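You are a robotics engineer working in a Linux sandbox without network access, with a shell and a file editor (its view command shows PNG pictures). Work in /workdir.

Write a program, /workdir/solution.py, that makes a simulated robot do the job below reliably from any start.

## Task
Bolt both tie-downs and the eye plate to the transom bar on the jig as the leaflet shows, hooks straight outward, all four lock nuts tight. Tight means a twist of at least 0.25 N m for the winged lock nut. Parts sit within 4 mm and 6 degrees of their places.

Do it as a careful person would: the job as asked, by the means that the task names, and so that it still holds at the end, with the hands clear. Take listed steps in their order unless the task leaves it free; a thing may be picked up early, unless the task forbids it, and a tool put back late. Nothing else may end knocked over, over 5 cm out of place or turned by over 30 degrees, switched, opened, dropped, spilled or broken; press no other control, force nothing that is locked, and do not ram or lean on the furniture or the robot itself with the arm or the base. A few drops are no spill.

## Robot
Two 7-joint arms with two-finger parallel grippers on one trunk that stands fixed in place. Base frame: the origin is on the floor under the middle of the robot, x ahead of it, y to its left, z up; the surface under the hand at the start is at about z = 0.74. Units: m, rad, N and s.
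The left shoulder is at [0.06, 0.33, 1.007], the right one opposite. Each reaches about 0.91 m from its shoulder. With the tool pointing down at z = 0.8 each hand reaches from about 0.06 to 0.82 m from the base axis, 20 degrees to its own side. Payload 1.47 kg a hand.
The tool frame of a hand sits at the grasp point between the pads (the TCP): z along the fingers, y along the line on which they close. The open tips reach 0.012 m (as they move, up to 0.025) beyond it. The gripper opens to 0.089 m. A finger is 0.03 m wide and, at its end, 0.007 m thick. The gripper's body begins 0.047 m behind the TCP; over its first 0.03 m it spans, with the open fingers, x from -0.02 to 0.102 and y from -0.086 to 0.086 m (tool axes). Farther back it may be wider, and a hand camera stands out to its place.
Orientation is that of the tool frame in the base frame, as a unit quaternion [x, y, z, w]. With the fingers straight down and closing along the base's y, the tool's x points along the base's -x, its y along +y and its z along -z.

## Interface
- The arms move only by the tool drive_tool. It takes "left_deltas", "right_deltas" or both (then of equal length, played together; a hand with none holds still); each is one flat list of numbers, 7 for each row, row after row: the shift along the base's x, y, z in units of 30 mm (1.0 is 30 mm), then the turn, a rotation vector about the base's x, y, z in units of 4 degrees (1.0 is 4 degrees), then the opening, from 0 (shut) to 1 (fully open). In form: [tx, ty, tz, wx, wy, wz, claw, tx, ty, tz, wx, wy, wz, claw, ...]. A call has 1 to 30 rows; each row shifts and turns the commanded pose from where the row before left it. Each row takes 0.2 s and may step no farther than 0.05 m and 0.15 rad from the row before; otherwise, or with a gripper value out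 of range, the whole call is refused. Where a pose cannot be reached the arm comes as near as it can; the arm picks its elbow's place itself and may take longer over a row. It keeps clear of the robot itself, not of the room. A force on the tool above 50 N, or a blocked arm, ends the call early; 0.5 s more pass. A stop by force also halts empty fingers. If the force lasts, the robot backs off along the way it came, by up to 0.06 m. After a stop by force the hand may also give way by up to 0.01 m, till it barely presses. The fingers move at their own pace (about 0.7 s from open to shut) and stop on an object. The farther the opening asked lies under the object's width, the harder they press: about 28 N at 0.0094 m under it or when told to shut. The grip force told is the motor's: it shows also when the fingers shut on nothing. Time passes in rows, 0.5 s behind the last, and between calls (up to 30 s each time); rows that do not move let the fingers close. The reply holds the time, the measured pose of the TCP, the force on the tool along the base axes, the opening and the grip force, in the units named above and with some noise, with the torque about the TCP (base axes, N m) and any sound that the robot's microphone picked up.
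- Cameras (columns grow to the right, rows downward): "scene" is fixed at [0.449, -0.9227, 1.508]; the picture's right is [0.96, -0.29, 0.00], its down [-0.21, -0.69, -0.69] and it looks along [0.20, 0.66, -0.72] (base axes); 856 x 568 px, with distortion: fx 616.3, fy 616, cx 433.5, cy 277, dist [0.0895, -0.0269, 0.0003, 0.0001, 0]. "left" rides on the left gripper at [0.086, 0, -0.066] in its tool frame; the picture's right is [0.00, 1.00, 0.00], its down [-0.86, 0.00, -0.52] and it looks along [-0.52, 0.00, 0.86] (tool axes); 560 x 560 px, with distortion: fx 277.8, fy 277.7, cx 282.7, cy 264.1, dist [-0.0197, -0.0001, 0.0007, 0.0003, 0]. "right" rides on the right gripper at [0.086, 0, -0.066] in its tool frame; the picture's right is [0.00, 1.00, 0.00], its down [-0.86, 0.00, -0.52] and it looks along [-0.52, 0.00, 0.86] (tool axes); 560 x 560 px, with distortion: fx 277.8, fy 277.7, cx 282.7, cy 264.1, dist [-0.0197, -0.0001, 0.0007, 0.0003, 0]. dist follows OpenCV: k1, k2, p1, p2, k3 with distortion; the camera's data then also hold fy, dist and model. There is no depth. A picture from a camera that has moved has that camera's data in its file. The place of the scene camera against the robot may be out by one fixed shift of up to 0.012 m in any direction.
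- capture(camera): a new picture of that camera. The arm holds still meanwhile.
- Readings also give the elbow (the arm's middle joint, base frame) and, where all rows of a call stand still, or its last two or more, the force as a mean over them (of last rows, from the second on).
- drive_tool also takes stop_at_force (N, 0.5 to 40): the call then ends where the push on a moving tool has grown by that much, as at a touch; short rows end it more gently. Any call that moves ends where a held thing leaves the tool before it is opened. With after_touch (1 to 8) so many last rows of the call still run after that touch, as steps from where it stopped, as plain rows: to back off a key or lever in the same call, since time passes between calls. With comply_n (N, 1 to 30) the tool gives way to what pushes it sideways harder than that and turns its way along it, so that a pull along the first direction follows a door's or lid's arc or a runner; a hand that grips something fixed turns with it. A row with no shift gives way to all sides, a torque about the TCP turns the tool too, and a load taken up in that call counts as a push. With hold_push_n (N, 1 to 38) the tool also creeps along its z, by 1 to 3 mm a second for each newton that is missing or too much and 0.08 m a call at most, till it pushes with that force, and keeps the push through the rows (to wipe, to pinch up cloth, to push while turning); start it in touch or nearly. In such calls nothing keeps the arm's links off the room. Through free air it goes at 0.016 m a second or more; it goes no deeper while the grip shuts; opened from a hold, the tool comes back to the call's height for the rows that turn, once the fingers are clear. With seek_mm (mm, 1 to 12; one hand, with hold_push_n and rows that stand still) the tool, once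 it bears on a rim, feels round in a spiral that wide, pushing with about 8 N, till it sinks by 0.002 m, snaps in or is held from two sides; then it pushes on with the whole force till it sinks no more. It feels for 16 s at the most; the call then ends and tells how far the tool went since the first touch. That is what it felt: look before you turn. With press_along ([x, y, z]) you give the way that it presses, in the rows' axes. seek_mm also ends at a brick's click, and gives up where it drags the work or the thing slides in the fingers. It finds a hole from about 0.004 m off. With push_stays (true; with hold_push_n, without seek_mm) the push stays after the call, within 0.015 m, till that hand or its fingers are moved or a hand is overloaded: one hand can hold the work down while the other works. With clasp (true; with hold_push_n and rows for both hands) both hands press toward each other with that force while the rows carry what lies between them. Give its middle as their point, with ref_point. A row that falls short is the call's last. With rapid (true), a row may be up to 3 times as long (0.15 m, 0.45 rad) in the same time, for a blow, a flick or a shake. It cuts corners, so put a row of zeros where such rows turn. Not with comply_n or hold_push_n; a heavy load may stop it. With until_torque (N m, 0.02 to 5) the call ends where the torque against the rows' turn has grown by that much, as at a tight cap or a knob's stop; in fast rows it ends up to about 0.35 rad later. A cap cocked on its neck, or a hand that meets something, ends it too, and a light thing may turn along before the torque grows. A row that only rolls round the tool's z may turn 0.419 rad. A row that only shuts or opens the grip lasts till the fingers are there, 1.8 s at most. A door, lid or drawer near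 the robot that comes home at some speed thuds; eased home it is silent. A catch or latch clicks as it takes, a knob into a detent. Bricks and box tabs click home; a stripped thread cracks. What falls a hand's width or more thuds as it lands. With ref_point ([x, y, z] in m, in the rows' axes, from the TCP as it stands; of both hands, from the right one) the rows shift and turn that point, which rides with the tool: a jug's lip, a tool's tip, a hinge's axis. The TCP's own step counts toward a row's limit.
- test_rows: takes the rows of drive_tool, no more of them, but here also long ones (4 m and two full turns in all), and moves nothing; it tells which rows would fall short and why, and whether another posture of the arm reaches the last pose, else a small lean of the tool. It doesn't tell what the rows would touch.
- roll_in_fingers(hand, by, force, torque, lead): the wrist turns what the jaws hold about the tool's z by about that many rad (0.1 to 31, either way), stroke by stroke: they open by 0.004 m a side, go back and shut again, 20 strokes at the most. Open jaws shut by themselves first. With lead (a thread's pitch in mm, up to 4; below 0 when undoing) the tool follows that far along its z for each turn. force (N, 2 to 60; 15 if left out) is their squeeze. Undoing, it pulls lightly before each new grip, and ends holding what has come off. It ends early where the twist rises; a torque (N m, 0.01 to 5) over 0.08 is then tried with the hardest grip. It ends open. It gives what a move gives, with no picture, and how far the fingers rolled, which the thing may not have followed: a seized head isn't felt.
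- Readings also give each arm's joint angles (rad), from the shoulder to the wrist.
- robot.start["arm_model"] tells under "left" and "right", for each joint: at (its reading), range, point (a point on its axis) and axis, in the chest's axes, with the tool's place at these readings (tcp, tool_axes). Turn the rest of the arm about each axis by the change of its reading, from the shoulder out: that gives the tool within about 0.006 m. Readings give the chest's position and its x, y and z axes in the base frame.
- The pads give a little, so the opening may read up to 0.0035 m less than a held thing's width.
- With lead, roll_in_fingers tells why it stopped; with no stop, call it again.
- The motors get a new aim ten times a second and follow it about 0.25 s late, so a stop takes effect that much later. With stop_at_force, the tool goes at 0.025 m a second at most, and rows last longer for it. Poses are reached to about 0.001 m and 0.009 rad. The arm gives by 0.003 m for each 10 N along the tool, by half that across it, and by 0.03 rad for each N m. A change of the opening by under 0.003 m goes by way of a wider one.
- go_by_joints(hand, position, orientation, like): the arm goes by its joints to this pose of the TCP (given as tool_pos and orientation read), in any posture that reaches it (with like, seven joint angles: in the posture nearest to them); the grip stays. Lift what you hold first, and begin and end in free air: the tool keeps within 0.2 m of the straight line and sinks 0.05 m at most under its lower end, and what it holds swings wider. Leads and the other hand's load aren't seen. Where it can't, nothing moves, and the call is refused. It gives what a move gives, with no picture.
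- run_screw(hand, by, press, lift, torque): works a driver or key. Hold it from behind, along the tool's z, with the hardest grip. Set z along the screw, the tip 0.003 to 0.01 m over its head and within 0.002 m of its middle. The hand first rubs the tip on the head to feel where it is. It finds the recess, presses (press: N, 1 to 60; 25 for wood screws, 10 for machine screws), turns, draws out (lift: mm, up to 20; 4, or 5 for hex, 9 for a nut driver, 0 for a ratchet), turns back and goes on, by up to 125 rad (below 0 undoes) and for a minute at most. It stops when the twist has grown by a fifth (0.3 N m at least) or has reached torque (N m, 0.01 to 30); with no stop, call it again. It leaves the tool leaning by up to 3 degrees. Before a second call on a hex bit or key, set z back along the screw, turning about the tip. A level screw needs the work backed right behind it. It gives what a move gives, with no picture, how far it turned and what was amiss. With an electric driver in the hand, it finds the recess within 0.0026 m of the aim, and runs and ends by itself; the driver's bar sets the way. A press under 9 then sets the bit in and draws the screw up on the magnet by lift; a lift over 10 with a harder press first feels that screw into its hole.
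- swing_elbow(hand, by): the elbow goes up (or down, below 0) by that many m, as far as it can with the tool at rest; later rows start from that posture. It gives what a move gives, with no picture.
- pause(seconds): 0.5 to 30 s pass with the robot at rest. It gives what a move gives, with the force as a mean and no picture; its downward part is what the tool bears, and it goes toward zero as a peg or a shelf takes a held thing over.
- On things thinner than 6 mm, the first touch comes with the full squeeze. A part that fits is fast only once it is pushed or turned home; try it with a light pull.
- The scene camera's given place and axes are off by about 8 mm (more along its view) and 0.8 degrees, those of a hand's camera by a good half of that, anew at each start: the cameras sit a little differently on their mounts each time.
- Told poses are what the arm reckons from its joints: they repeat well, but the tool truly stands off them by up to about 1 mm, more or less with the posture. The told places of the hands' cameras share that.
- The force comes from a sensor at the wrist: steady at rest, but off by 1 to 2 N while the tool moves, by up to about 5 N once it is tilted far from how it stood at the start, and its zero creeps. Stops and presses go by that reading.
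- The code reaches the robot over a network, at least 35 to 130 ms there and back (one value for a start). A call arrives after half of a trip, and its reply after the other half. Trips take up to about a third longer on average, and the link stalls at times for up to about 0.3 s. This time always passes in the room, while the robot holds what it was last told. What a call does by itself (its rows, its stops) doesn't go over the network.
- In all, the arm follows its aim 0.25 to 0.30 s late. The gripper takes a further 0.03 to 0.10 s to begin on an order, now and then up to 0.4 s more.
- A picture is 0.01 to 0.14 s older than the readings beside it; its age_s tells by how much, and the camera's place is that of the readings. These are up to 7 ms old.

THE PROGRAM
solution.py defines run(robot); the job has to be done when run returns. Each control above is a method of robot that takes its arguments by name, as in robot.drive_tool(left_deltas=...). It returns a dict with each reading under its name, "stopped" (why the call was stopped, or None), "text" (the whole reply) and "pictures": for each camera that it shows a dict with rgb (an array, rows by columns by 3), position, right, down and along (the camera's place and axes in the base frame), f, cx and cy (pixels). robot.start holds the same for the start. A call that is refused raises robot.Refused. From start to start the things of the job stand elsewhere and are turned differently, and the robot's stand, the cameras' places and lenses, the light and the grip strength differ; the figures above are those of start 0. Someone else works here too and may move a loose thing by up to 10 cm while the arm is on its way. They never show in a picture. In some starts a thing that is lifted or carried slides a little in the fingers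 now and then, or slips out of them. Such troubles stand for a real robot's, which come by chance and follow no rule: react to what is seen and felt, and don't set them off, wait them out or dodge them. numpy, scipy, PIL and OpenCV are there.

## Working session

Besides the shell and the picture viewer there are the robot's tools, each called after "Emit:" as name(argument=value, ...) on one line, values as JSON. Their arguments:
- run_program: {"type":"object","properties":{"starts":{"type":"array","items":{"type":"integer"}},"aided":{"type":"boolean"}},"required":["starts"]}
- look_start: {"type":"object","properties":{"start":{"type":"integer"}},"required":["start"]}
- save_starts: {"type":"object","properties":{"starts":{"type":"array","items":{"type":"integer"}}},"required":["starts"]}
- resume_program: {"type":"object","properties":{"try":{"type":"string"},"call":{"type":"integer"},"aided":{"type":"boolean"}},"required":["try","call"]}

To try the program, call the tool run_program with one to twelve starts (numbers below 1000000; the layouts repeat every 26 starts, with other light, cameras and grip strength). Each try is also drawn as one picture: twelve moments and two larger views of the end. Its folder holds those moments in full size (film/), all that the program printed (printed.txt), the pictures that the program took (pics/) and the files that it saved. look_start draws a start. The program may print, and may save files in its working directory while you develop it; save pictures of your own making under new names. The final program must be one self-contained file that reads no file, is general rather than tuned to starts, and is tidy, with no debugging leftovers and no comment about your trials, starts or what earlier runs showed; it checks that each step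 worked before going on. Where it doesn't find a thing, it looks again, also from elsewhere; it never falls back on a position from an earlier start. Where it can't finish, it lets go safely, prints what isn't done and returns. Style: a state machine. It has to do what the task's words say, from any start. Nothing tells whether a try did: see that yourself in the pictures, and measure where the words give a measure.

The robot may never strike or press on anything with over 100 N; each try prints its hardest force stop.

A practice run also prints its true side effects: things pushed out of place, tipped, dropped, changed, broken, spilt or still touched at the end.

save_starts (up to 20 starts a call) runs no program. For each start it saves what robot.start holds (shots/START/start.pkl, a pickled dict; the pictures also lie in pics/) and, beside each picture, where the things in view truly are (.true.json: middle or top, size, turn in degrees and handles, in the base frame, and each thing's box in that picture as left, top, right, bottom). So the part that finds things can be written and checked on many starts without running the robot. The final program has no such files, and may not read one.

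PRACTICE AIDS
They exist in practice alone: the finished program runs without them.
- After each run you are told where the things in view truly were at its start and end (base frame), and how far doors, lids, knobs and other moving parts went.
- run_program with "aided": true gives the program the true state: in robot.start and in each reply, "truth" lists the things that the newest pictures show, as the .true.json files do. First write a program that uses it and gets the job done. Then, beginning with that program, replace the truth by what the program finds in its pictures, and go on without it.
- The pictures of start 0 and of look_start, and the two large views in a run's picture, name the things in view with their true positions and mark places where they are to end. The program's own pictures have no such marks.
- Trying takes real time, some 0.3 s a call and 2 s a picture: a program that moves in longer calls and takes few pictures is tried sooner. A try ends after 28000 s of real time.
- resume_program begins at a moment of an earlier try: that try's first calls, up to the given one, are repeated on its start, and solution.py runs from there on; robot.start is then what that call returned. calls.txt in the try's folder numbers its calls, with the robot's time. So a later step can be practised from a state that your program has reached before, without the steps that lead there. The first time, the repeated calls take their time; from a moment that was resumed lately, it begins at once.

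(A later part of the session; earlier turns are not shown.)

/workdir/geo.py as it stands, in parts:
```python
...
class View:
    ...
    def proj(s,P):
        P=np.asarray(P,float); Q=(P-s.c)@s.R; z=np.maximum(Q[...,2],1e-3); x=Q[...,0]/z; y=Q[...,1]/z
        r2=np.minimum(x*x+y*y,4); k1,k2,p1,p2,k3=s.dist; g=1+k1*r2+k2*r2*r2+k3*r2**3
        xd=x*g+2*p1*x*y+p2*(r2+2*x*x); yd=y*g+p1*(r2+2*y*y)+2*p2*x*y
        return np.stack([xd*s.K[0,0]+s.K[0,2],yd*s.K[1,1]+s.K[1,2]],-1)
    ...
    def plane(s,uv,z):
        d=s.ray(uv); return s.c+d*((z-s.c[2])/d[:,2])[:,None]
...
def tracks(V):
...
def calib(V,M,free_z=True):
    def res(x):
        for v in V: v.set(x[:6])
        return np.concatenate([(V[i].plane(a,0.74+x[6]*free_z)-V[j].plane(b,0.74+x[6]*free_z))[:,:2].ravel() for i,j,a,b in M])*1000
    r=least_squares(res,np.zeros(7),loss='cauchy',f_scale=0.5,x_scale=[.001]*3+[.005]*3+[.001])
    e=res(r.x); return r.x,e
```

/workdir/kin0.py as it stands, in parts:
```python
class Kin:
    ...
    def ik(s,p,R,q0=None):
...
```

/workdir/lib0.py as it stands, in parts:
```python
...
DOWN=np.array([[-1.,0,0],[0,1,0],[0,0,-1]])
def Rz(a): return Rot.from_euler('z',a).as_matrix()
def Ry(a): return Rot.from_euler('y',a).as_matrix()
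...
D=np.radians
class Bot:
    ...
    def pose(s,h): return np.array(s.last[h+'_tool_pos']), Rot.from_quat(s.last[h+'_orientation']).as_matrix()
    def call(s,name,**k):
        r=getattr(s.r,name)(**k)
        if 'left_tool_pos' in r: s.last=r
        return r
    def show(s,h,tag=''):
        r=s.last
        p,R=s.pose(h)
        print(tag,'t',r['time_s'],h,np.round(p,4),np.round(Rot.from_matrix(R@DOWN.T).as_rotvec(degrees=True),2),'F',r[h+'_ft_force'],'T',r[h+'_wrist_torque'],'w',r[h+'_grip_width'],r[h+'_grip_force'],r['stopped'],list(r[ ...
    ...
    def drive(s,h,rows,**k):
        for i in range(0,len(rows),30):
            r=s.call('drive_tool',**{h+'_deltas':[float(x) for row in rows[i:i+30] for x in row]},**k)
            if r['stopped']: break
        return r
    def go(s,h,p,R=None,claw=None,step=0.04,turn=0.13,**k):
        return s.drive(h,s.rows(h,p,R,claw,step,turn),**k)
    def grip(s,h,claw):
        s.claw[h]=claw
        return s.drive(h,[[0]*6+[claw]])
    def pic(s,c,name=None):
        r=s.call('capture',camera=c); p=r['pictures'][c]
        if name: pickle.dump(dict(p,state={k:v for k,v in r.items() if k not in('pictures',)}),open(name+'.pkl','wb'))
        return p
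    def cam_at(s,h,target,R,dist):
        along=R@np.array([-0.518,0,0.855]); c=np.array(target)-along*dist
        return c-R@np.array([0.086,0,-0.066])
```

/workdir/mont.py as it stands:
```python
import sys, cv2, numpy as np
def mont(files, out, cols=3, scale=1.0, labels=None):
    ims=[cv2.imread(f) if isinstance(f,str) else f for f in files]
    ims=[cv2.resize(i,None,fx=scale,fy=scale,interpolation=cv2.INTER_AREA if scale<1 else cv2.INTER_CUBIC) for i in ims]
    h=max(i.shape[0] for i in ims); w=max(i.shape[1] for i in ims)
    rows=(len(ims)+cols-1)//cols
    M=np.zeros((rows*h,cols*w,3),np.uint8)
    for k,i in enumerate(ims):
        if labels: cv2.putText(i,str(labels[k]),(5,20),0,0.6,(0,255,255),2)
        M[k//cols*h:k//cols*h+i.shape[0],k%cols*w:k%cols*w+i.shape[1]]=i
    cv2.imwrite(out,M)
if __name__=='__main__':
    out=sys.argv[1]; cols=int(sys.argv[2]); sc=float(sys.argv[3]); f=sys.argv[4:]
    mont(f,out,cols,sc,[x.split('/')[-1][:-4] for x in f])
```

View /workdir/view/a.png

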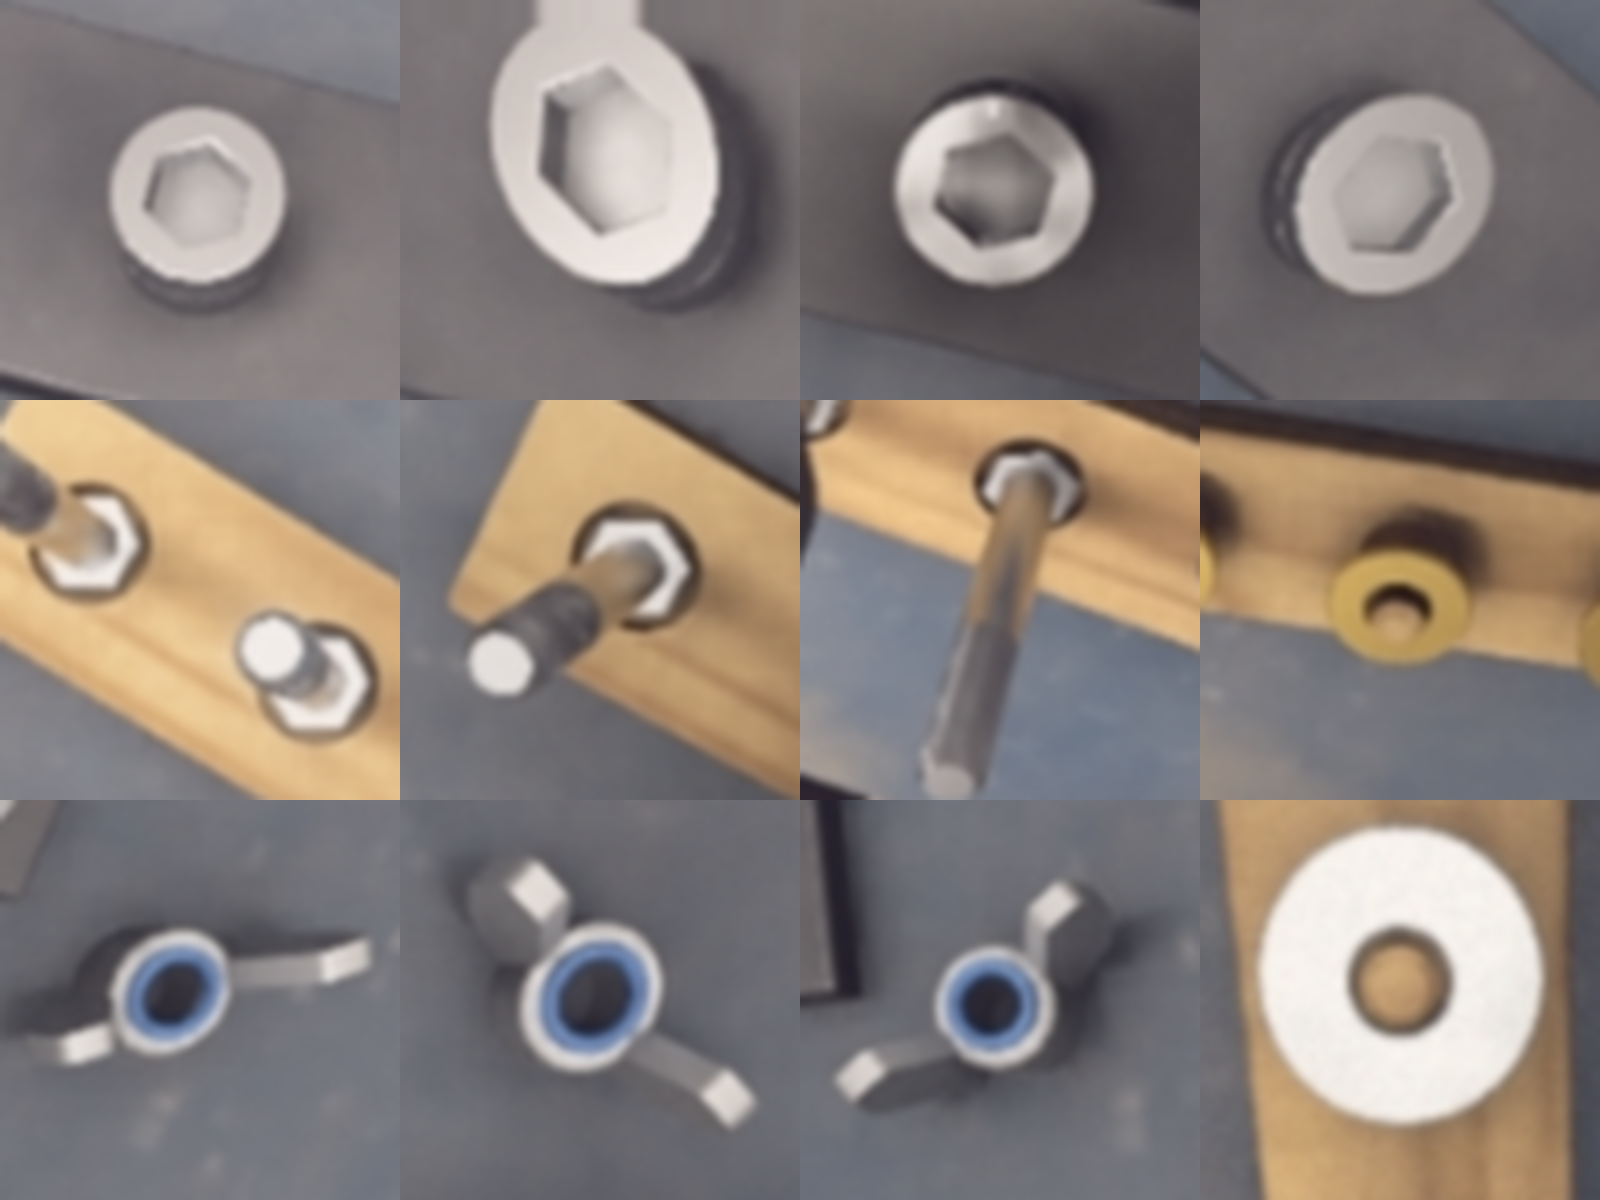

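```bash
cd /workdir; cat >> lib0.py <<'E'
def ori(az,tilt,spin=0):
    # camera on the far side at spin 0
    return Rz(az)@Ry(-tilt)@Rz(np.pi+spin)@DOWN
class Exp(Bot):
    def __init__(s,robot):
        Bot.__init__(s,robot); s.K={h:Kin(robot.start,h) for h in ['left','right']}; s.pics=[]; s.verbose=False
    def snap(s,h,tag):
        s.call('pause',seconds=0.7)
        p=dict(s.pic(h)); p['tag']=tag; p['hand']=h; p['tcp']=s.pose(h); p['width']=s.last[h+'_grip_width']; p['q']=s.last[h+'_joint angles']; p['truth']=s.last.get('truth'); s.pics.append(p)
    def jgo(s,h,p,R):
        q,e=s.K[h].ik(np.array(p),R)
        if e>1e-3: print('unreach',p,e); return False
        try:
            s.call('go_by_joints',hand=h,position=list(map(float,p)),orientation=list(map(float,Rot.from_matrix(R).as_quat())),like=list(map(float,q)))
        except s.r.Refused as ex:
            print('refused',ex); return False
        return True
    def lgo(s,h,p,R,**k):
        q,e=s.K[h].ik(np.array(p),R)
        if e>1e-3: print('unreach',p,e); return False
        s.go(h,p,R,**k)
        if s.last['stopped']: s.show(h)
        return True
    def az(s,h,t): return np.arctan2(t[1]-s.K[h].sh[1],t[0]-0.06)
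    def view(s,h,t,dist,tilt=31,spin=0,tag='',zmin=0.84):
        R=ori(s.az(h,t),D(tilt),D(spin)); p=s.cam_at(h,t,R,dist)
        if p[2]<zmin: p=s.cam_at(h,t,R,dist+(zmin-p[2])/-(R@np.array([-0.518,0,0.855]))[2])
        if s.lgo(h,p,R): s.snap(h,tag)
    def save(s): pickle.dump(s.pics,open('pics.pkl','wb'))
E
cat > exp3.py <<'E'
def run(robot):
    b=Exp(robot); h='right'
    b.jgo('left',[0.45,0.45,1.0],ori(0.3,0))
    b.jgo('right',[0.58,-0.52,0.9],ori(0,0))
    def st(tag):
        r=b.last; print(tag,r['time_s'],r[h+'_tool_pos'],r[h+'_orientation'],r[h+'_ft_force'],r[h+'_grip_width'],r[h+'_grip_force'],r['stopped'])
    st('jgo')
    for i in range(2): b.call('pause',seconds=0.5); st('pause')
    for k in range(2):
        b.drive(h,[[0,0,-1,0,0,0,1]]*1); st('down30')
    for i in range(2): b.call('pause',seconds=0.5); st('pause')
    for k in range(3):
        b.drive(h,[[0.01,0,0,0,0,0,1]]); st('x .3')
    for k in range(3):
        b.drive(h,[[-0.01,0,0,0,0,0,1]]); st('x -.3')
    b.drive(h,[[0,0,0,0,0,2,1]]*5); st('turn40')
    b.drive(h,[[0,0,0,0,0,-2,1]]*5); st('turn-40')
    b.drive(h,[[0,0,0,0,0,0,1]]*2); st('zero')
    for claw in [1,0.5,0.3,0.1,0]:
        b.grip(h,claw)
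        b.go(h,[0.58,-0.52,0.772],ori(0,0)); st('near')
        b.drive(h,[[0,0,-1/30,0,0,0,claw]]*30,stop_at_force=4); st('touch %.1f'%claw)
        b.call('pause',seconds=0.5); st('pause')
        if claw==0:
            print(b.last['text'])
            b.drive(h,[[0,0,-2/30,0,0,0,claw]]); st('down2')
            for k in range(3): b.drive(h,[[0,0,0,0,0,0,claw]]*2); st('zero')
            b.drive(h,[[0,0,1/30,0,0,0,claw]]); st('up1')
            b.drive(h,[[0,0,1/30,0,0,0,claw]]); st('up1')
            b.drive(h,[[0,0,1/30,0,0,0,claw]]); st('up1')
        b.drive(h,[[0,0,1/2,0,0,0,claw]]); st('up15')
    b.go(h,[0.58,-0.52,0.86],ori(0,0),claw=1)
    for t,tag,zm in [([0.624,-0.41,0.75],'nuts',0.79),([0.67,-0.145,0.755],'jig',0.8),([0.565,-0.2,0.76],'gold',0.8),([0.575,-0.016,0.78],'bolts',0.83),([0.67,-0.045,0.755],'jig',0.83)]:
        for tilt,spin in [(31,0),(0,0),(0,90),(0,150),(0,0),(0,-90),(-20,0)]:
            b.view(h,t,0.14,tilt,spin,tag,zm)
        p,R=b.pose(h); b.lgo(h,[p[0],p[1],0.88],ori(0,0))
    for t,tag,zm in [([0.806,-0.17,0.778],'bar',0.82),([0.83,-0.46,0.75],'eye',0.82),([0.76,-0.6,0.75],'td',0.84)]:
        for tilt,spin in [(31,0),(20,0),(35,60),(35,-60)]:
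            b.view(h,t,0.14,tilt,spin,tag,zm)
    b.lgo(h,[0.5,-0.45,0.95],ori(0,0))
    h='left'
    for t,tag,zm in [([0.70,0.31,0.76],'td',0.84),([0.56,0.25,0.76],'wide',0.81)]:
        for tilt,spin in [(31,0),(0,0),(0,90),(0,150),(0,0),(0,-90),(-20,0)]:
            b.view(h,t,0.14,tilt,spin,tag,zm)
        p,R=b.pose(h); b.lgo(h,[p[0],p[1],0.88],ori(0,0))
    b.save()
E
cat lib0.py kin0.py exp3.py > solution.py
```

```text
(no output)
```

Emit:
run_program(starts=[0])

```text
start 0: the program ran to its end; ended at 328 s after 232 calls; force stops 0; side effects: none; picture: runs/006_start0/film.png
truly, at the start (base frame, m): short hex bolt middle [0.574, 0.068, 0.777], turned -88.0 degrees; wide backing washer middle [0.567, 0.323, 0.76], turned -96.0 degrees; small gold washer middle [0.56, -0.134, 0.76], turned -86.0 degrees; short hex bolt middle [0.575, 0.026, 0.777], turned -88.0 degrees; wide backing washer middle [0.562, 0.273, 0.76], turned -96.0 degrees; small gold washer middle [0.563, -0.177, 0.76], turned -86.0 degrees; short hex bolt middle [0.576, -0.016, 0.777], turned -88.0 degrees; wide backing washer middle [0.557, 0.224, 0.76], turned -96.0 degrees; small gold washer middle [0.567, -0.22, 0.76], turned -86.0 degrees; short hex bolt middle [0.577, -0.058, 0.777], turned -88.0 degrees; wide backing washer middle [0.552, 0.174, 0.76], turned -96.0 degrees; small gold washer middle [0.57, -0.263, 0.76], turned -86.0 degrees; transom bar middle [0.806, -0.095, 0.759], turned -90.0 degrees; gold eye plate middle [0.831, -0.463, 0.761], turned 62.0 degrees; retractable tie-down middle [0.701, 0.31, 0.771], turned 71.0 degrees; retractable tie-down middle [0.81, -0.614, 0.771], turned -18.0 degrees
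truly, at the end (base frame, m): wide backing washer middle [0.567, 0.323, 0.76], turned -96.0 degrees; wide backing washer middle [0.562, 0.273, 0.76], turned -96.0 degrees; small gold washer middle [0.563, -0.177, 0.76], turned -86.0 degrees; wide backing washer middle [0.557, 0.224, 0.76], turned -96.0 degrees; small gold washer middle [0.567, -0.22, 0.76], turned -86.0 degrees; wide backing washer middle [0.552, 0.174, 0.76], turned -96.0 degrees; small gold washer middle [0.57, -0.263, 0.76], turned -86.0 degrees; transom bar middle [0.806, -0.095, 0.759], turned -90.0 degrees; gold eye plate middle [0.831, -0.463, 0.761], turned 62.0 degrees; retractable tie-down middle [0.701, 0.31, 0.771], turned 71.0 degrees; retractable tie-down middle [0.81, -0.614, 0.771], turned -18.0 degrees; winged lock nut middle [0.634, -0.329, 0.751], turned 169.0 degrees; winged lock nut middle [0.662, -0.497, 0.751], turned -137.0 degrees; winged lock nut middle [0.649, -0.31, 0.751], turned 124.0 degrees; winged lock nut middle [0.527, -0.456, 0.751], turned -82.0 degrees; long peg strip middle [0.56, 0.249, 0.752], turned -96.0 degrees
sked; the commanded pose now lies on the row's line, as far along as the tool got
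pause 49.9 [0.5797, -0.5202, 0.7649] [1.0, -0.001, 0.001, -0.001] [0.0, 0.1, 0.2] 0.0096 0.1 None
up15 50.8 [0.5798, -0.5204, 0.7799] [1.0, -0.001, 0.001, -0.001] [0.2, 0.0, -0.1] 0.0096 0.0 None
near 52.6 [0.5811, -0.5205, 0.7719] [1.0, -0.001, -0.001, 0.003] [0.6, 0.1, -0.3] 0.0 22.6 None
touch 0.0 55.4 [0.581, -0.5201, 0.7643] [1.0, -0.001, -0.001, 0.003] [0.1, 0.2, 0.6] 0.0 22.2 stopped in row 11 (right hand): the force on the tool changed by as much as was asked; the commanded pose now lies on the row's line, as far along as the tool got
pause 56.5 [0.5811, -0.5201, 0.7643] [1.0, -0.001, -0.001, 0.003] [0.1, -0.1, 0.1] 0.0 23.6 None
time_s: 56.5
left_tool_pos: [0.4501, 0.4502, 1.0001]
left_orientation: [0.989, 0.147, -0.001, 0.002]
left_ft_force: [-0.2, 0.7, 0.4]
left_mean force: [-0.23, 0.76, 0.3]
left_wrist_torque: [-0.1, -0.03, 0.01]
left_grip_width: 0.0888
left_grip_force: 0.0
left_joint angles: [-0.283, -0.223, -0.017, 2.182, 0.0, 1.185, -0.003]
left_elbow: [0.0461, 0.327, 1.304]
right_tool_pos: [0.5811, -0.5201, 0.7643]
right_orientation: [1.0, -0.001, -0.001, 0.003]
right_ft_force: [0.1, -0.1, 0.1]
right_mean force: [0.06, 0.0, 0.27]
right_wrist_torque: [0.02, 0.04, 0.0]
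right_grip_width: 0.0
right_grip_force: 23.6
right_joint angles: [-0.363, 0.565, 0.016, 1.888, -0.023, 0.689, -0.332]
right_elbow: [0.2479, -0.4011, 1.226]
chest position: [0.0, 0.0, 1.0072]
chest axes: [[1.0, 0.0, 0.0], [0.0, 1.0, 0.0], [0.0, 0.0, 1.0]]
down2 57.3 [0.5813, -0.5202, 0.7642] [1.0, -0.001, -0.001, 0.003] [-1.3, 0.4, 3.3] 0.0 23.1 None
zero 58.3 [0.5813, -0.5202, 0.7642] [1.0, -0.001, -0.001, 0.003] [-1.5, 0.4, 3.5] 0.0 22.9 None
zero 59.3 [0.5813, -0.5202, 0.7642] [1.0, -0.001, -0.001, 0.003] [-1.4, 0.4, 3.6] 0.0 22.9 None
zero 60.3 [0.5813, -0.5202, 0.7642] [1.0, -0.001, -0.001, 0.003] [-1.3, 0.5, 3.4] 0.0 22.6 None
up1 61.1 [0.5813, -0.5202, 0.7643] [1.0, -0.001, -0.001, 0.003] [-0.7, 0.2, 2.3] 0.0 23.0 None
up1 62.0 [0.5813, -0.5202, 0.7643] [1.0, -0.001, -0.001, 0.003] [0.3, -0.1, 0.4] 0.0 21.7 None
up1 62.8 [0.5809, -0.5202, 0.7652] [1.0, -0.001, -0.001, 0.003] [0.0, 0.0, -0.1] 0.0 22.5 None
up15 63.6 [0.5803, -0.52, 0.7797] [1.0, -0.001, -0.001, 0.003] [0.2, 0.2, -0.1] 0.0 22.6 None
unreach [ 0.67545411 -0.14334588  0.81007193] 0.010286393564528607
unreach [ 0.69762678 -0.03209241  0.83      ] 0.06493467122509324
unreach [0.7366963  0.30885324 0.84      ] 0.041691760481015194
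```

```bash
cd /workdir; head -42 runs/006_start0/printed.txt | cut -c1-130; cat > t.py <<'E'
exec(open('geo.py').read())
P=pickle.load(open('runs/006_start0/pics.pkl','rb'))
print([(i,p['tag']) for i,p in enumerate(P)])
cal={}
for h in ['right','left']:
    idx=[i for i,p in enumerate(P) if p['hand']==h]
    V=[View(P[i]) for i in idx]; M=tracks(V)
    print(len(M),sum(len(m[2]) for m in M))
    for fz in [True,False]:
        x,e=calib(V,M,fz); print(h,x*1000,np.median(abs(e)))
    cal[h]=x[:6]
    for k,v in enumerate(V):
        d=[ (V[i].plane(a,.74)-V[j].plane(b,.74))*(1 if i==k else -1) for i,j,a,b in M if k in(i,j)]
        if d: d=np.concatenate(d); print(idx[k],len(d),np.round(np.median(d,0)[:2]*1000,1),end='; ')
pickle.dump(cal,open('cal0.pkl','wb'))
E
python3 t.py
```

```text
jgo 7.2 [0.5799, -0.5202, 0.8997] [1.0, 0.0, -0.001, 0.002] [0.2, -0.1, -0.2] 0.0888 0.0 None
pause 8.3 [0.5798, -0.5201, 0.9002] [1.0, 0.001, -0.001, 0.003] [0.1, 0.0, -0.1] 0.0888 0.1 None
pause 9.3 [0.5798, -0.5201, 0.9001] [1.0, 0.001, -0.001, 0.002] [0.1, 0.0, -0.2] 0.0888 0.1 None
down30 10.2 [0.5806, -0.5201, 0.8702] [1.0, 0.001, -0.001, 0.003] [0.3, 0.1, 0.0] 0.0888 0.0 None
down30 11.0 [0.5802, -0.5198, 0.8406] [1.0, 0.001, -0.001, 0.003] [0.2, -0.2, -0.2] 0.0888 0.0 None
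pause 12.0 [0.5799, -0.5197, 0.84] [1.0, 0.001, -0.001, 0.002] [0.0, 0.0, -0.3] 0.0888 0.0 None
pause 13.1 [0.58, -0.5197, 0.84] [1.0, 0.001, -0.001, 0.002] [0.1, 0.0, -0.3] 0.0888 0.0 None
x .3 13.9 [0.5799, -0.5197, 0.84] [1.0, 0.001, -0.001, 0.002] [0.1, 0.0, -0.2] 0.0888 0.1 None
x .3 14.7 [0.5808, -0.5201, 0.84] [1.0, 0.001, -0.001, 0.002] [0.1, 0.0, -0.2] 0.0888 0.1 None
x .3 15.5 [0.5808, -0.5201, 0.84] [1.0, 0.001, -0.001, 0.002] [-0.1, -0.1, -0.2] 0.0888 0.0 None
x -.3 16.3 [0.5808, -0.5201, 0.84] [1.0, 0.001, -0.001, 0.002] [0.0, 0.0, -0.3] 0.0888 0.0 None
x -.3 17.2 [0.5808, -0.5201, 0.84] [1.0, 0.001, -0.001, 0.002] [0.1, 0.0, -0.1] 0.0888 0.1 None
x -.3 18.0 [0.5798, -0.5199, 0.8401] [1.0, 0.001, -0.001, 0.002] [0.1, 0.0, -0.2] 0.0888 0.1 None
turn40 19.6 [0.58, -0.5198, 0.8401] [0.939, 0.343, 0.0, 0.0] [0.2, 0.2, -0.3] 0.0888 0.1 None
turn-40 21.2 [0.5802, -0.5199, 0.8398] [1.0, -0.002, 0.001, -0.001] [0.0, 0.1, -0.1] 0.0888 0.0 None
zero 22.2 [0.58, -0.5203, 0.8396] [1.0, -0.001, 0.0, -0.001] [0.0, 0.1, -0.1] 0.0888 0.1 None
near 24.2 [0.5798, -0.5199, 0.7724] [1.0, -0.001, 0.0, -0.001] [0.2, 0.0, 0.0] 0.0888 0.2 None
touch 1.0 29.5 [0.5803, -0.5199, 0.7521] [1.0, -0.001, 0.0, -0.001] [-0.2, 0.2, 0.4] 0.0888 0.2 stopped in row 24 (right hand): th
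pause 30.6 [0.5804, -0.5199, 0.7521] [1.0, -0.001, 0.0, -0.001] [-0.1, 0.1, 0.2] 0.0888 0.1 None
up15 31.4 [0.5798, -0.5195, 0.7662] [1.0, -0.001, 0.0, -0.001] [0.3, -0.2, -0.2] 0.0888 0.1 None
near 33.4 [0.5793, -0.5205, 0.7723] [1.0, 0.003, -0.001, 0.004] [0.0, 0.1, -0.3] 0.0449 0.0 None
touch 0.5 36.3 [0.5801, -0.5207, 0.7636] [1.0, 0.004, -0.001, 0.003] [0.0, 0.0, 0.6] 0.0449 0.4 stopped in row 12 (right hand): th
pause 37.4 [0.5801, -0.5207, 0.7637] [1.0, 0.004, -0.001, 0.003] [0.0, 0.0, 0.2] 0.0449 0.1 None
up15 38.2 [0.5794, -0.5206, 0.7778] [1.0, 0.003, -0.001, 0.003] [-0.1, -0.3, -0.1] 0.0449 0.1 None
near 40.0 [0.58, -0.5197, 0.7719] [1.0, -0.001, 0.001, -0.001] [-0.1, 0.4, -0.1] 0.0267 0.0 None
touch 0.3 42.6 [0.5806, -0.5195, 0.7649] [1.0, -0.001, 0.0, -0.001] [0.0, 0.1, 0.7] 0.0267 0.0 stopped in row 10 (right hand): the
pause 43.7 [0.5808, -0.5195, 0.7649] [1.0, -0.001, 0.001, -0.001] [0.0, -0.1, 0.1] 0.0267 0.1 None
up15 44.5 [0.5805, -0.5196, 0.7792] [1.0, -0.001, 0.001, -0.001] [0.2, -0.1, -0.2] 0.0267 0.2 None
near 46.3 [0.5791, -0.5204, 0.7716] [1.0, -0.001, 0.0, -0.001] [0.1, 0.1, -0.2] 0.0096 0.0 None
touch 0.1 48.9 [0.5797, -0.5202, 0.7649] [1.0, -0.001, 0.0, -0.001] [0.0, 0.2, 0.2] 0.0096 0.1 stopped in row 10 (right hand): the
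pause 49.9 [0.5797, -0.5202, 0.7649] [1.0, -0.001, 0.001, -0.001] [0.0, 0.1, 0.2] 0.0096 0.1 None
up15 50.8 [0.5798, -0.5204, 0.7799] [1.0, -0.001, 0.001, -0.001] [0.2, 0.0, -0.1] 0.0096 0.0 None
near 52.6 [0.5811, -0.5205, 0.7719] [1.0, -0.001, -0.001, 0.003] [0.6, 0.1, -0.3] 0.0 22.6 None
touch 0.0 55.4 [0.581, -0.5201, 0.7643] [1.0, -0.001, -0.001, 0.003] [0.1, 0.2, 0.6] 0.0 22.2 stopped in row 11 (right hand): the 
pause 56.5 [0.5811, -0.5201, 0.7643] [1.0, -0.001, -0.001, 0.003] [0.1, -0.1, 0.1] 0.0 23.6 None
time_s: 56.5
left_tool_pos: [0.4501, 0.4502, 1.0001]
left_orientation: [0.989, 0.147, -0.001, 0.002]
left_ft_force: [-0.2, 0.7, 0.4]
left_mean force: [-0.23, 0.76, 0.3]
left_wrist_torque: [-0.1, -0.03, 0.01]
left_grip_width: 0.0888
[(0, 'nuts'), (1, 'nuts'), (2, 'nuts'), (3, 'nuts'), (4, 'nuts'), (5, 'nuts'), (6, 'nuts'), (7, 'jig'), (8, 'jig'), (9, 'jig'), (10, 'jig'), (11, 'jig'), (12, 'jig'), (13, 'gold'), (14, 'gold'), (15, 'gold'), (16, 'gold'), (17, 'gold'), (18, 'gold'), (19, 'gold'), (20, 'bolts'), (21, 'bolts'), (22, 'bolts'), (23, 'bolts'), (24, 'bolts'), (25, 'bolts'), (26, 'bolts'), (27, 'jig'), (28, 'jig'), (29, 'jig'), (30, 'jig'), (31, 'jig'), (32, 'jig'), (33, 'bar'), (34, 'bar'), (35, 'bar'), (36, 'bar'), (37, 'eye'), (38, 'eye'), (39, 'eye'), (40, 'eye'), (41, 'td'), (42, 'td'), (43, 'td'), (44, 'td'), (45, 'td'), (46, 'td'), (47, 'td'), (48, 'td'), (49, 'td'), (50, 'td'), (51, 'wide'), (52, 'wide'), (53, 'wide'), (54, 'wide'), (55, 'wide'), (56, 'wide'), (57, 'wide')]
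45 981
right [-0.188   2.7239 -8.2847  6.7921 -4.557  -8.0932  0.6716] 0.33291717867384163
right [-0.137   2.3923 -7.7457  6.3568 -4.62   -8.0315  0.    ] 0.3342292791947421
0 24 [-0.2 -0.1]; 1 127 [-0.1  0.2]; 2 6 [-6.6 -1.7]; 3 14 [5.5 0.3]; 4 124 [ 0.1 -0.2]; 5 8 [0.2 5.1]; 6 21 [-0.2  0. ]; 8 107 [-0.1 -0.2]; 10 6 [ 0.  -0.1]; 11 107 [0.1 0.2]; 13 38 [0.8 0.6]; 14 139 [ 0.2 -0.1]; 16 11 [ 2.7 -0.3]; 17 150 [-0.2 -0. ]; 18 7 [3.  5.2]; 19 18 [-0.4  0.4]; 20 58 [-0.   0.2]; 21 166 [-0.2  0.2]; 22 37 [ 0.1 -0.8]; 23 24 [1.6 0.1]; 24 157 [ 0.2 -0.1]; 25 19 [-0.6 -0. ]; 26 16 [-0.2 -0.8]; 27 29 [ 0.4 -0.2]; 28 129 [-0.   0.2]; 29 29 [-0.2 -0.9]; 30 41 [-0.1  0.5]; 31 153 [-0.  -0.1]; 32 13 [-4.6 -3.7]; 33 26 [0.  0.3]; 34 20 [ 0.  -0.3]; 36 6 [-0.2 -0.5]; 37 9 [0.9 0.1]; 38 9 [-0.9 -0.1]; 40 9 [-0.1 -1.6]; 41 57 [ 0.2 -0.1]; 42 40 [-0.9  0.7]; 43 8 [0.2 0.1]; 8 272
left [-1.3552 -3.3881  9.6355 -0.8865 -3.3529 -3.8612  0.386 ] 0.2639976488013618
left [-0.2585 -3.4405  7.7391 -1.3044 -3.9779 -5.8074  0.    ] 0.26792190800362103
46 141 [-0.1 -0. ]; 47 8 [-2.1 -0.5]; 48 14 [-0.1  0.4]; 49 141 [0.1 0. ]; 50 6 [-1.  -0.1]; 51 13 [ 0.1 -0. ]; 52 102 [-0.1 -0.2]; 53 6 [ 1.6 -0.4]; 55 93 [0.1 0.2]; 57 20 [-0.3  0. ]; 
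```

```bash
cd /workdir; cat > t.py <<'E'
exec(open('geo.py').read())
P=pickle.load(open('runs/006_start0/pics.pkl','rb'))
def c(i): return P[i]['rgb'][40:380,90:470,::-1].copy()
idx=[9,10,11,12,22,23,26,18,19,53,57,37,39,40,41,42,44,47,48,50]
mont([c(i) for i in idx],'view/a.png',5,1,idx)
E
python3 t.py
```

```text
(no output)
```

View /workdir/view/a.png

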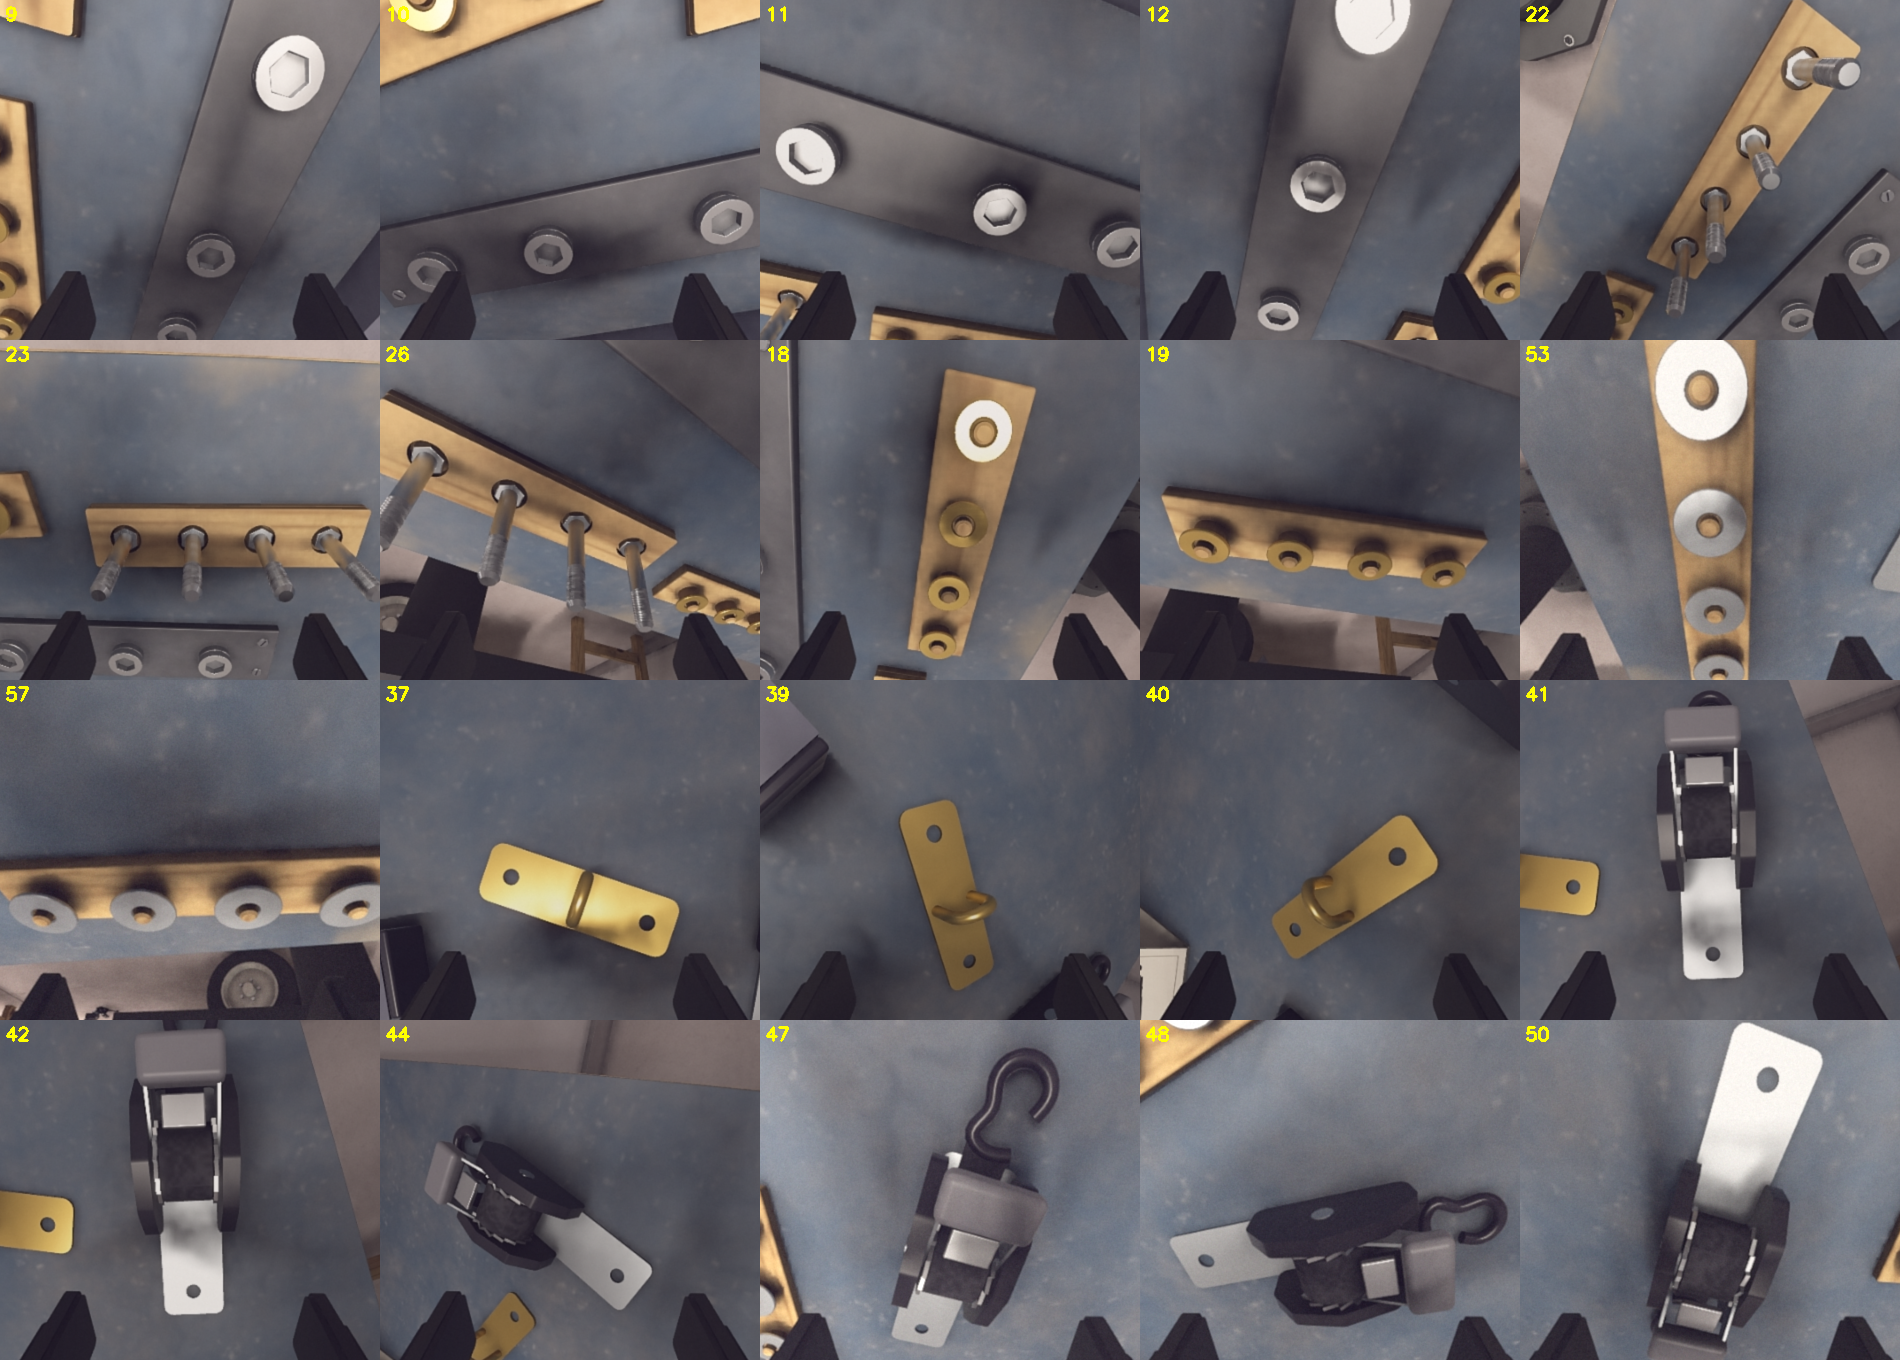

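```bash
cd /workdir; cat >> geo.py <<'E'
def circle(x,y,z,r,n=32):
    a=np.arange(n)*2*np.pi/n; N=np.c_[np.cos(a),np.sin(a),0*a]
    return np.array([x,y,z])+r*N,N
def poly(c,z,step=0.003,trim=0.0):
    P=[];N=[]
    c=np.array(c,float)
    for a,b in zip(c,np.roll(c,-1,0)):
        L=np.linalg.norm(b-a); d=(b-a)/L
        for t in np.linspace(trim+0.15*min(L,0.01),L-trim-0.15*min(L,0.01),8):
            P.append([*(a+d*t),z]); N.append([d[1],-d[0],0])
    return np.array(P),np.array(N)
def edges(v,P,N,reach,sign=0):
    uv=v.proj(P); T=np.cross([0,0,1],N); t=v.proj(P+T*1e-3)-uv; n=np.c_[t[:,1],-t[:,0]]; n/=np.linalg.norm(n,axis=1)[:,None]+1e-9
    n*=np.sign(((v.proj(P+N*1e-3)-uv)*n).sum(1))[:,None]
    s=np.arange(-reach-1,reach+1.01,0.5); g=(uv[:,None]+s[None,:,None]*n[:,None]).astype(np.float32)
    if not hasattr(v,'lin'): v.lin=(v.rgb.astype(np.float32)/255)**1.0
    pr=cv2.remap(v.lin,g[...,0],g[...,1],cv2.INTER_CUBIC)
    d=pr[:,2:]-pr[:,:-2]; m=np.linalg.norm(d,axis=2)
    if sign: m=m*(d.sum(2)*sign>0)
    k=m[:,1:-1].argmax(1)+1; i=np.arange(len(k)); a,b,c=m[i,k-1],m[i,k],m[i,k+1]
    off=s[1:-1][k]+0.5*np.clip(0.5*(a-c)/np.minimum(a-2*b+c,-1e-6),-1,1)
    ok=(b>0.03)&(b>=a)&(b>=c)&(uv>8).all(1)&(uv<552).all(1)&(uv[:,1]<455)&~((uv[:,1]>305)&((uv[:,0]<190)|(uv[:,0]>378)))
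    return uv+n*off[:,None],n,ok
def fit(V,model,x0,reach=(5,3,2,2),sign=0,perview=0.0006,verbose=True):
    x=np.r_[x0,np.zeros(3*len(V))]; k=len(x0)
    for r in reach:
        P,N=model(x[:k]); E=[edges(v,P+x[k+3*i:k+3*i+3],N,r,sign) for i,v in enumerate(V)]
        def res(x):
            P,N=model(x[:k])
            return np.concatenate([(((v.proj(P+x[k+3*i:k+3*i+3])-e[0])*e[1]).sum(1))[e[2]] for i,(v,e) in enumerate(zip(V,E))]+[x[k:]/perview*0.5])
        s=least_squares(res,x,loss='soft_l1' if r>2 else 'cauchy',f_scale=0.4,x_scale=1e-3); x=s.x
    if verbose: print(np.round(x[:k]*1000,2),'views',len(V),'med',round(np.median(abs(s.fun)),2),'off',np.round(x[k:].reshape(-1,3).std(0)*1000,2))
    return x[:k]
def place(P,N,x,y,a):
    R=Rz(a); return P@R.T+[x,y,0],N@R.T
E
cat > t.py <<'E'
exec(open('geo.py').read())
P=pickle.load(open('runs/006_start0/pics.pkl','rb')); P5=pickle.load(open('runs/005_start0/pics.pkl','rb'))
cal=dict(right=np.array([-0.15,2.4,-7.8,6.5,-4.2,-7.6])/1000,left=np.array([1.4,-4.6,9.4,-6.2,-6,-6.7])/1000)
V=[View(p,cal[p['hand']]) for p in P]; W=[View(p,cal[p['hand']]) for p in P5]
print(W[13].plane([[56,180],[151,205],[281,241],[380,268]],0.755), W[13].plane([[27,149],[13,194],[432,258],[419,304]],0.746))
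print('socket')
S=W[13].plane([[56,180],[151,205],[281,241],[380,268]],0.755)
for k,vs in [(2,V[7:13]+W[13:17]),(1,V[27:33]+[W[9],W[10],W[13]]),(0,[W[9],W[10],W[11],W[12],W[13]]),(3,W[13:17])]:
    x=fit(vs,lambda x:circle(*x),[*S[k],0.0132],sign=-1)
    if k==2:
        def hexa(y):
            a=np.arange(6)*np.pi/3+y[4]; return poly(np.c_[y[0]+y[3]/3**.5*np.cos(a),y[1]+y[3]/3**.5*np.sin(a)],y[2])
        for a0 in [0,np.pi/6]: fit(vs,hexa,[*x[:3],0.0148,a0],reach=(2,2,2))
print('screws')
for X in W[13].plane([[432,258],[419,304]],0.746): fit([W[13],W[14],W[16],W[20]],lambda x:circle(*x,n=12),[*X,0.004],sign=-1)
for X in W[9].plane([[231,184],[208,227]],0.746): fit([W[9],W[10],W[12]],lambda x:circle(*x,n=12),[*X,0.004],sign=-1)
print('plate')
rect=lambda x,tr=0.0: place(*poly([[-x[3]/2,-x[4]/2],[x[3]/2,-x[4]/2],[x[3]/2,x[4]/2],[-x[3]/2,x[4]/2]],x[5],trim=tr),*x[:3])
fit(W[9:17]+W[6:8],rect,[*S.mean(0)[:2],np.pi/2,0.33,0.056,0.746],reach=(8,5,3,2))
print('bar holes')
for X in W[7].plane([[169,141],[226,156],[303,178],[361,195]],0.778): fit([W[7],W[17],W[18],W[13],W[8],W[6],W[9]]+V[33:37],lambda x:circle(*x,n=16),[*X,0.0055],sign=1)
print('gold'); 
for X in [[0.563,-0.177],[0.567,-0.22]]:
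    fit(V[13:20]+W[15:17],lambda x:circle(*x),[*X,0.761,0.012]); fit(V[13:20]+W[15:17],lambda x:circle(*x),[*X,0.761,0.0055],sign=1,reach=(3,2,2))
print('wide'); 
for X in [[0.562,0.273],[0.557,0.224]]:
    fit(V[51:58]+W[29:33],lambda x:circle(*x),[*X,0.761,0.016]); fit(V[51:58]+W[29:33],lambda x:circle(*x),[*X,0.761,0.0055],sign=1,reach=(3,2,2))
print('bolt');
for X in [[0.575,0.026],[0.576,-0.016]]:
    fit([V[20],W[11],W[12],V[22]],lambda x:circle(*x),[*X,0.809,0.004],sign=-1); fit(V[20:27],lambda x:circle(*x),[*X,0.752,0.0095],sign=1)
print('nut')
for X in [[0.649,-0.31],[0.662,-0.497]]:
    vs=[W[19],W[20]]+([W[13],W[14],W[15],W[16]] if X[1]>-.4 else [V[0]])
    x=fit(vs,lambda x:circle(*x),[*X,0.754,0.008],sign=-1); fit(vs,lambda x:circle(*x),[*x[:3],0.004],sign=1,reach=(2,2,2));fit(vs,lambda x:circle(*x),[*x[:3],0.006],sign=1,reach=(1,1,1))
print('eye')
vs=V[37:41]+[W[21],W[5]]
x=fit(vs,lambda x:rect(x,0.008),[.831,-.463,D(62),.132,.04,.743])
for s in(-1,1): fit(vs,lambda x:circle(*x),[x[0]+s*.048*np.cos(x[2]),x[1]+s*.048*np.sin(x[2]),.743,.0055],sign=1)
print('td')
vs=V[41:45]+[W[22],W[5]]
X=W[22].plane([[292,333]],0.743)[0]; x=fit(vs,lambda x:circle(*x),[*X,.0055],sign=1)
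def tdp(y):
    P,N=poly([[-y[3],-y[4]/2],[0.04,-y[4]/2],[0.04,y[4]/2],[-y[3],y[4]/2]],x[2],trim=0.007); m=N[:,0]<0.5
    return place(P[m],N[m],x[0],x[1]+y[1],y[2])
fit(vs,tdp,[0,0,D(-18),.017,.042],sign=-1)
print(Rz(D(18))@(np.array([.81,-.614,.771])-x[:3]))
E
python3 t.py
```

```text
[[ 0.6862  0.0071  0.755 ]
 [ 0.6865 -0.0661  0.755 ]
 [ 0.6858 -0.1638  0.755 ]
 [ 0.6857 -0.2375  0.755 ]] [[ 0.7043  0.0443  0.746 ]
 [ 0.668   0.0454  0.746 ]
 [ 0.704  -0.2766  0.746 ]
 [ 0.668  -0.276   0.746 ]]
socket
[ 685.42 -163.49  759.06   13.43] views 10 med 0.09 off [0.38 0.41 0.4 ]
[ 685.45 -163.63  758.9    14.94   -0.95] views 10 med 0.14 off [0.35 0.14 0.31]
[ 685.44 -163.58  758.79   15.7   767.5 ] views 10 med 0.61 off [0.27 0.26 0.13]
[685.34 -67.52 758.45  13.5 ] views 9 med 0.08 off [0.45 0.22 0.29]
[686.06   4.64 758.54  13.45] views 5 med 0.08 off [0.43 0.26 0.09]
[ 685.61 -235.55  759.43   13.41] views 4 med 0.08 off [0.16 0.37 0.16]
screws
[ 703.96 -275.07  746.99    4.04] views 4 med 0.13 off [1.14 0.24 0.07]
[ 667.41 -275.47  746.1     4.1 ] views 4 med 0.11 off [0.58 0.23 0.09]
[703.61  42.59 749.77   4.02] views 3 med 0.11 off [0.31 0.27 0.08]
[667.75  42.6  749.76   4.07] views 3 med 0.09 off [0.27 0.25 0.07]
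plate
[ 685.58 -115.6  1569.54  338.54   58.02  747.42] views 10 med 0.13 off [0.3  0.52 0.54]
bar holes
[806.12  25.54 777.89   5.33] views 11 med 0.05 off [0.06 0.22 0.03]
[806.4  -46.64 778.11   5.38] views 11 med 0.06 off [0.13 0.53 0.08]
[ 806.76 -142.57  778.07    5.4 ] views 11 med 0.08 off [0.12 0.5  0.12]
[ 807.01 -214.46  778.11    5.41] views 11 med 0.07 off [0.12 0.51 0.1 ]
gold
[ 563.89 -176.96  760.32   11.94] views 9 med 0.14 off [0.32 0.23 0.47]
[ 563.85 -176.98  760.96    5.91] views 9 med 0.11 off [0.56 0.27 0.7 ]
[ 566.65 -220.15  759.52   12.06] views 9 med 0.13 off [0.64 1.   1.41]
[ 567.25 -219.77  761.32    5.89] views 9 med 0.1 off [0.6  0.84 2.  ]
wide
[562.01 273.51 758.86  15.71] views 11 med 0.17 off [0.47 0.38 0.48]
[562.08 273.48 759.53   5.83] views 11 med 0.11 off [0.49 0.58 0.56]
[557.24 224.14 759.58  15.67] views 11 med 0.14 off [0.65 0.97 0.79]
[556.97 223.99 759.39   5.85] views 11 med 0.11 off [0.48 0.45 0.27]
bolt
[575.69  25.51 809.46   3.39] views 4 med 0.08 off [0.12 0.13 0.95]
[575.23  25.51 750.48   9.67] views 7 med 0.07 off [0.08 0.22 0.15]
[576.73 -16.4  808.62   3.45] views 4 med 0.11 off [0.13 0.11 0.07]
[576.48 -16.61 750.52   9.63] views 7 med 0.07 off [0.09 0.22 0.93]
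nut
[ 649.46 -309.54  751.09    8.63] views 6 med 0.11 off [0.09 0.17 0.09]
[ 649.51 -309.52  752.3     4.5 ] views 6 med 0.08 off [0.11 0.16 0.06]
[ 649.55 -309.54  751.72    6.7 ] views 6 med 0.1 off [0.1  0.16 0.1 ]
[ 662.77 -496.91  751.23    8.61] views 3 med 0.1 off [0.02 0.22 0.07]
[ 662.8  -496.78  752.54    4.57] views 3 med 0.1 off [0.06 0.19 0.08]
[ 662.74 -496.62  752.51    6.7 ] views 3 med 0.08 off [0.09 0.19 0.16]
eye
[ 832.06 -462.7  1085.28  132.14   40.28  743.25] views 6 med 0.07 off [0.21 0.28 0.12]
[ 809.67 -505.14  742.95    5.38] views 6 med 0.06 off [0.24 0.25 0.1 ]
[ 854.56 -420.21  742.89    5.41] views 6 med 0.06 off [0.25 0.25 0.11]
td
[ 725.6  -585.4   742.65    5.36] views 6 med 0.07 off [0.23 0.14 0.04]
[   0.      0.01 -321.95   18.22   44.49] views 6 med 0.08 off [0.26 0.2  0.09]
[ 0.0891 -0.0011  0.0284]
```

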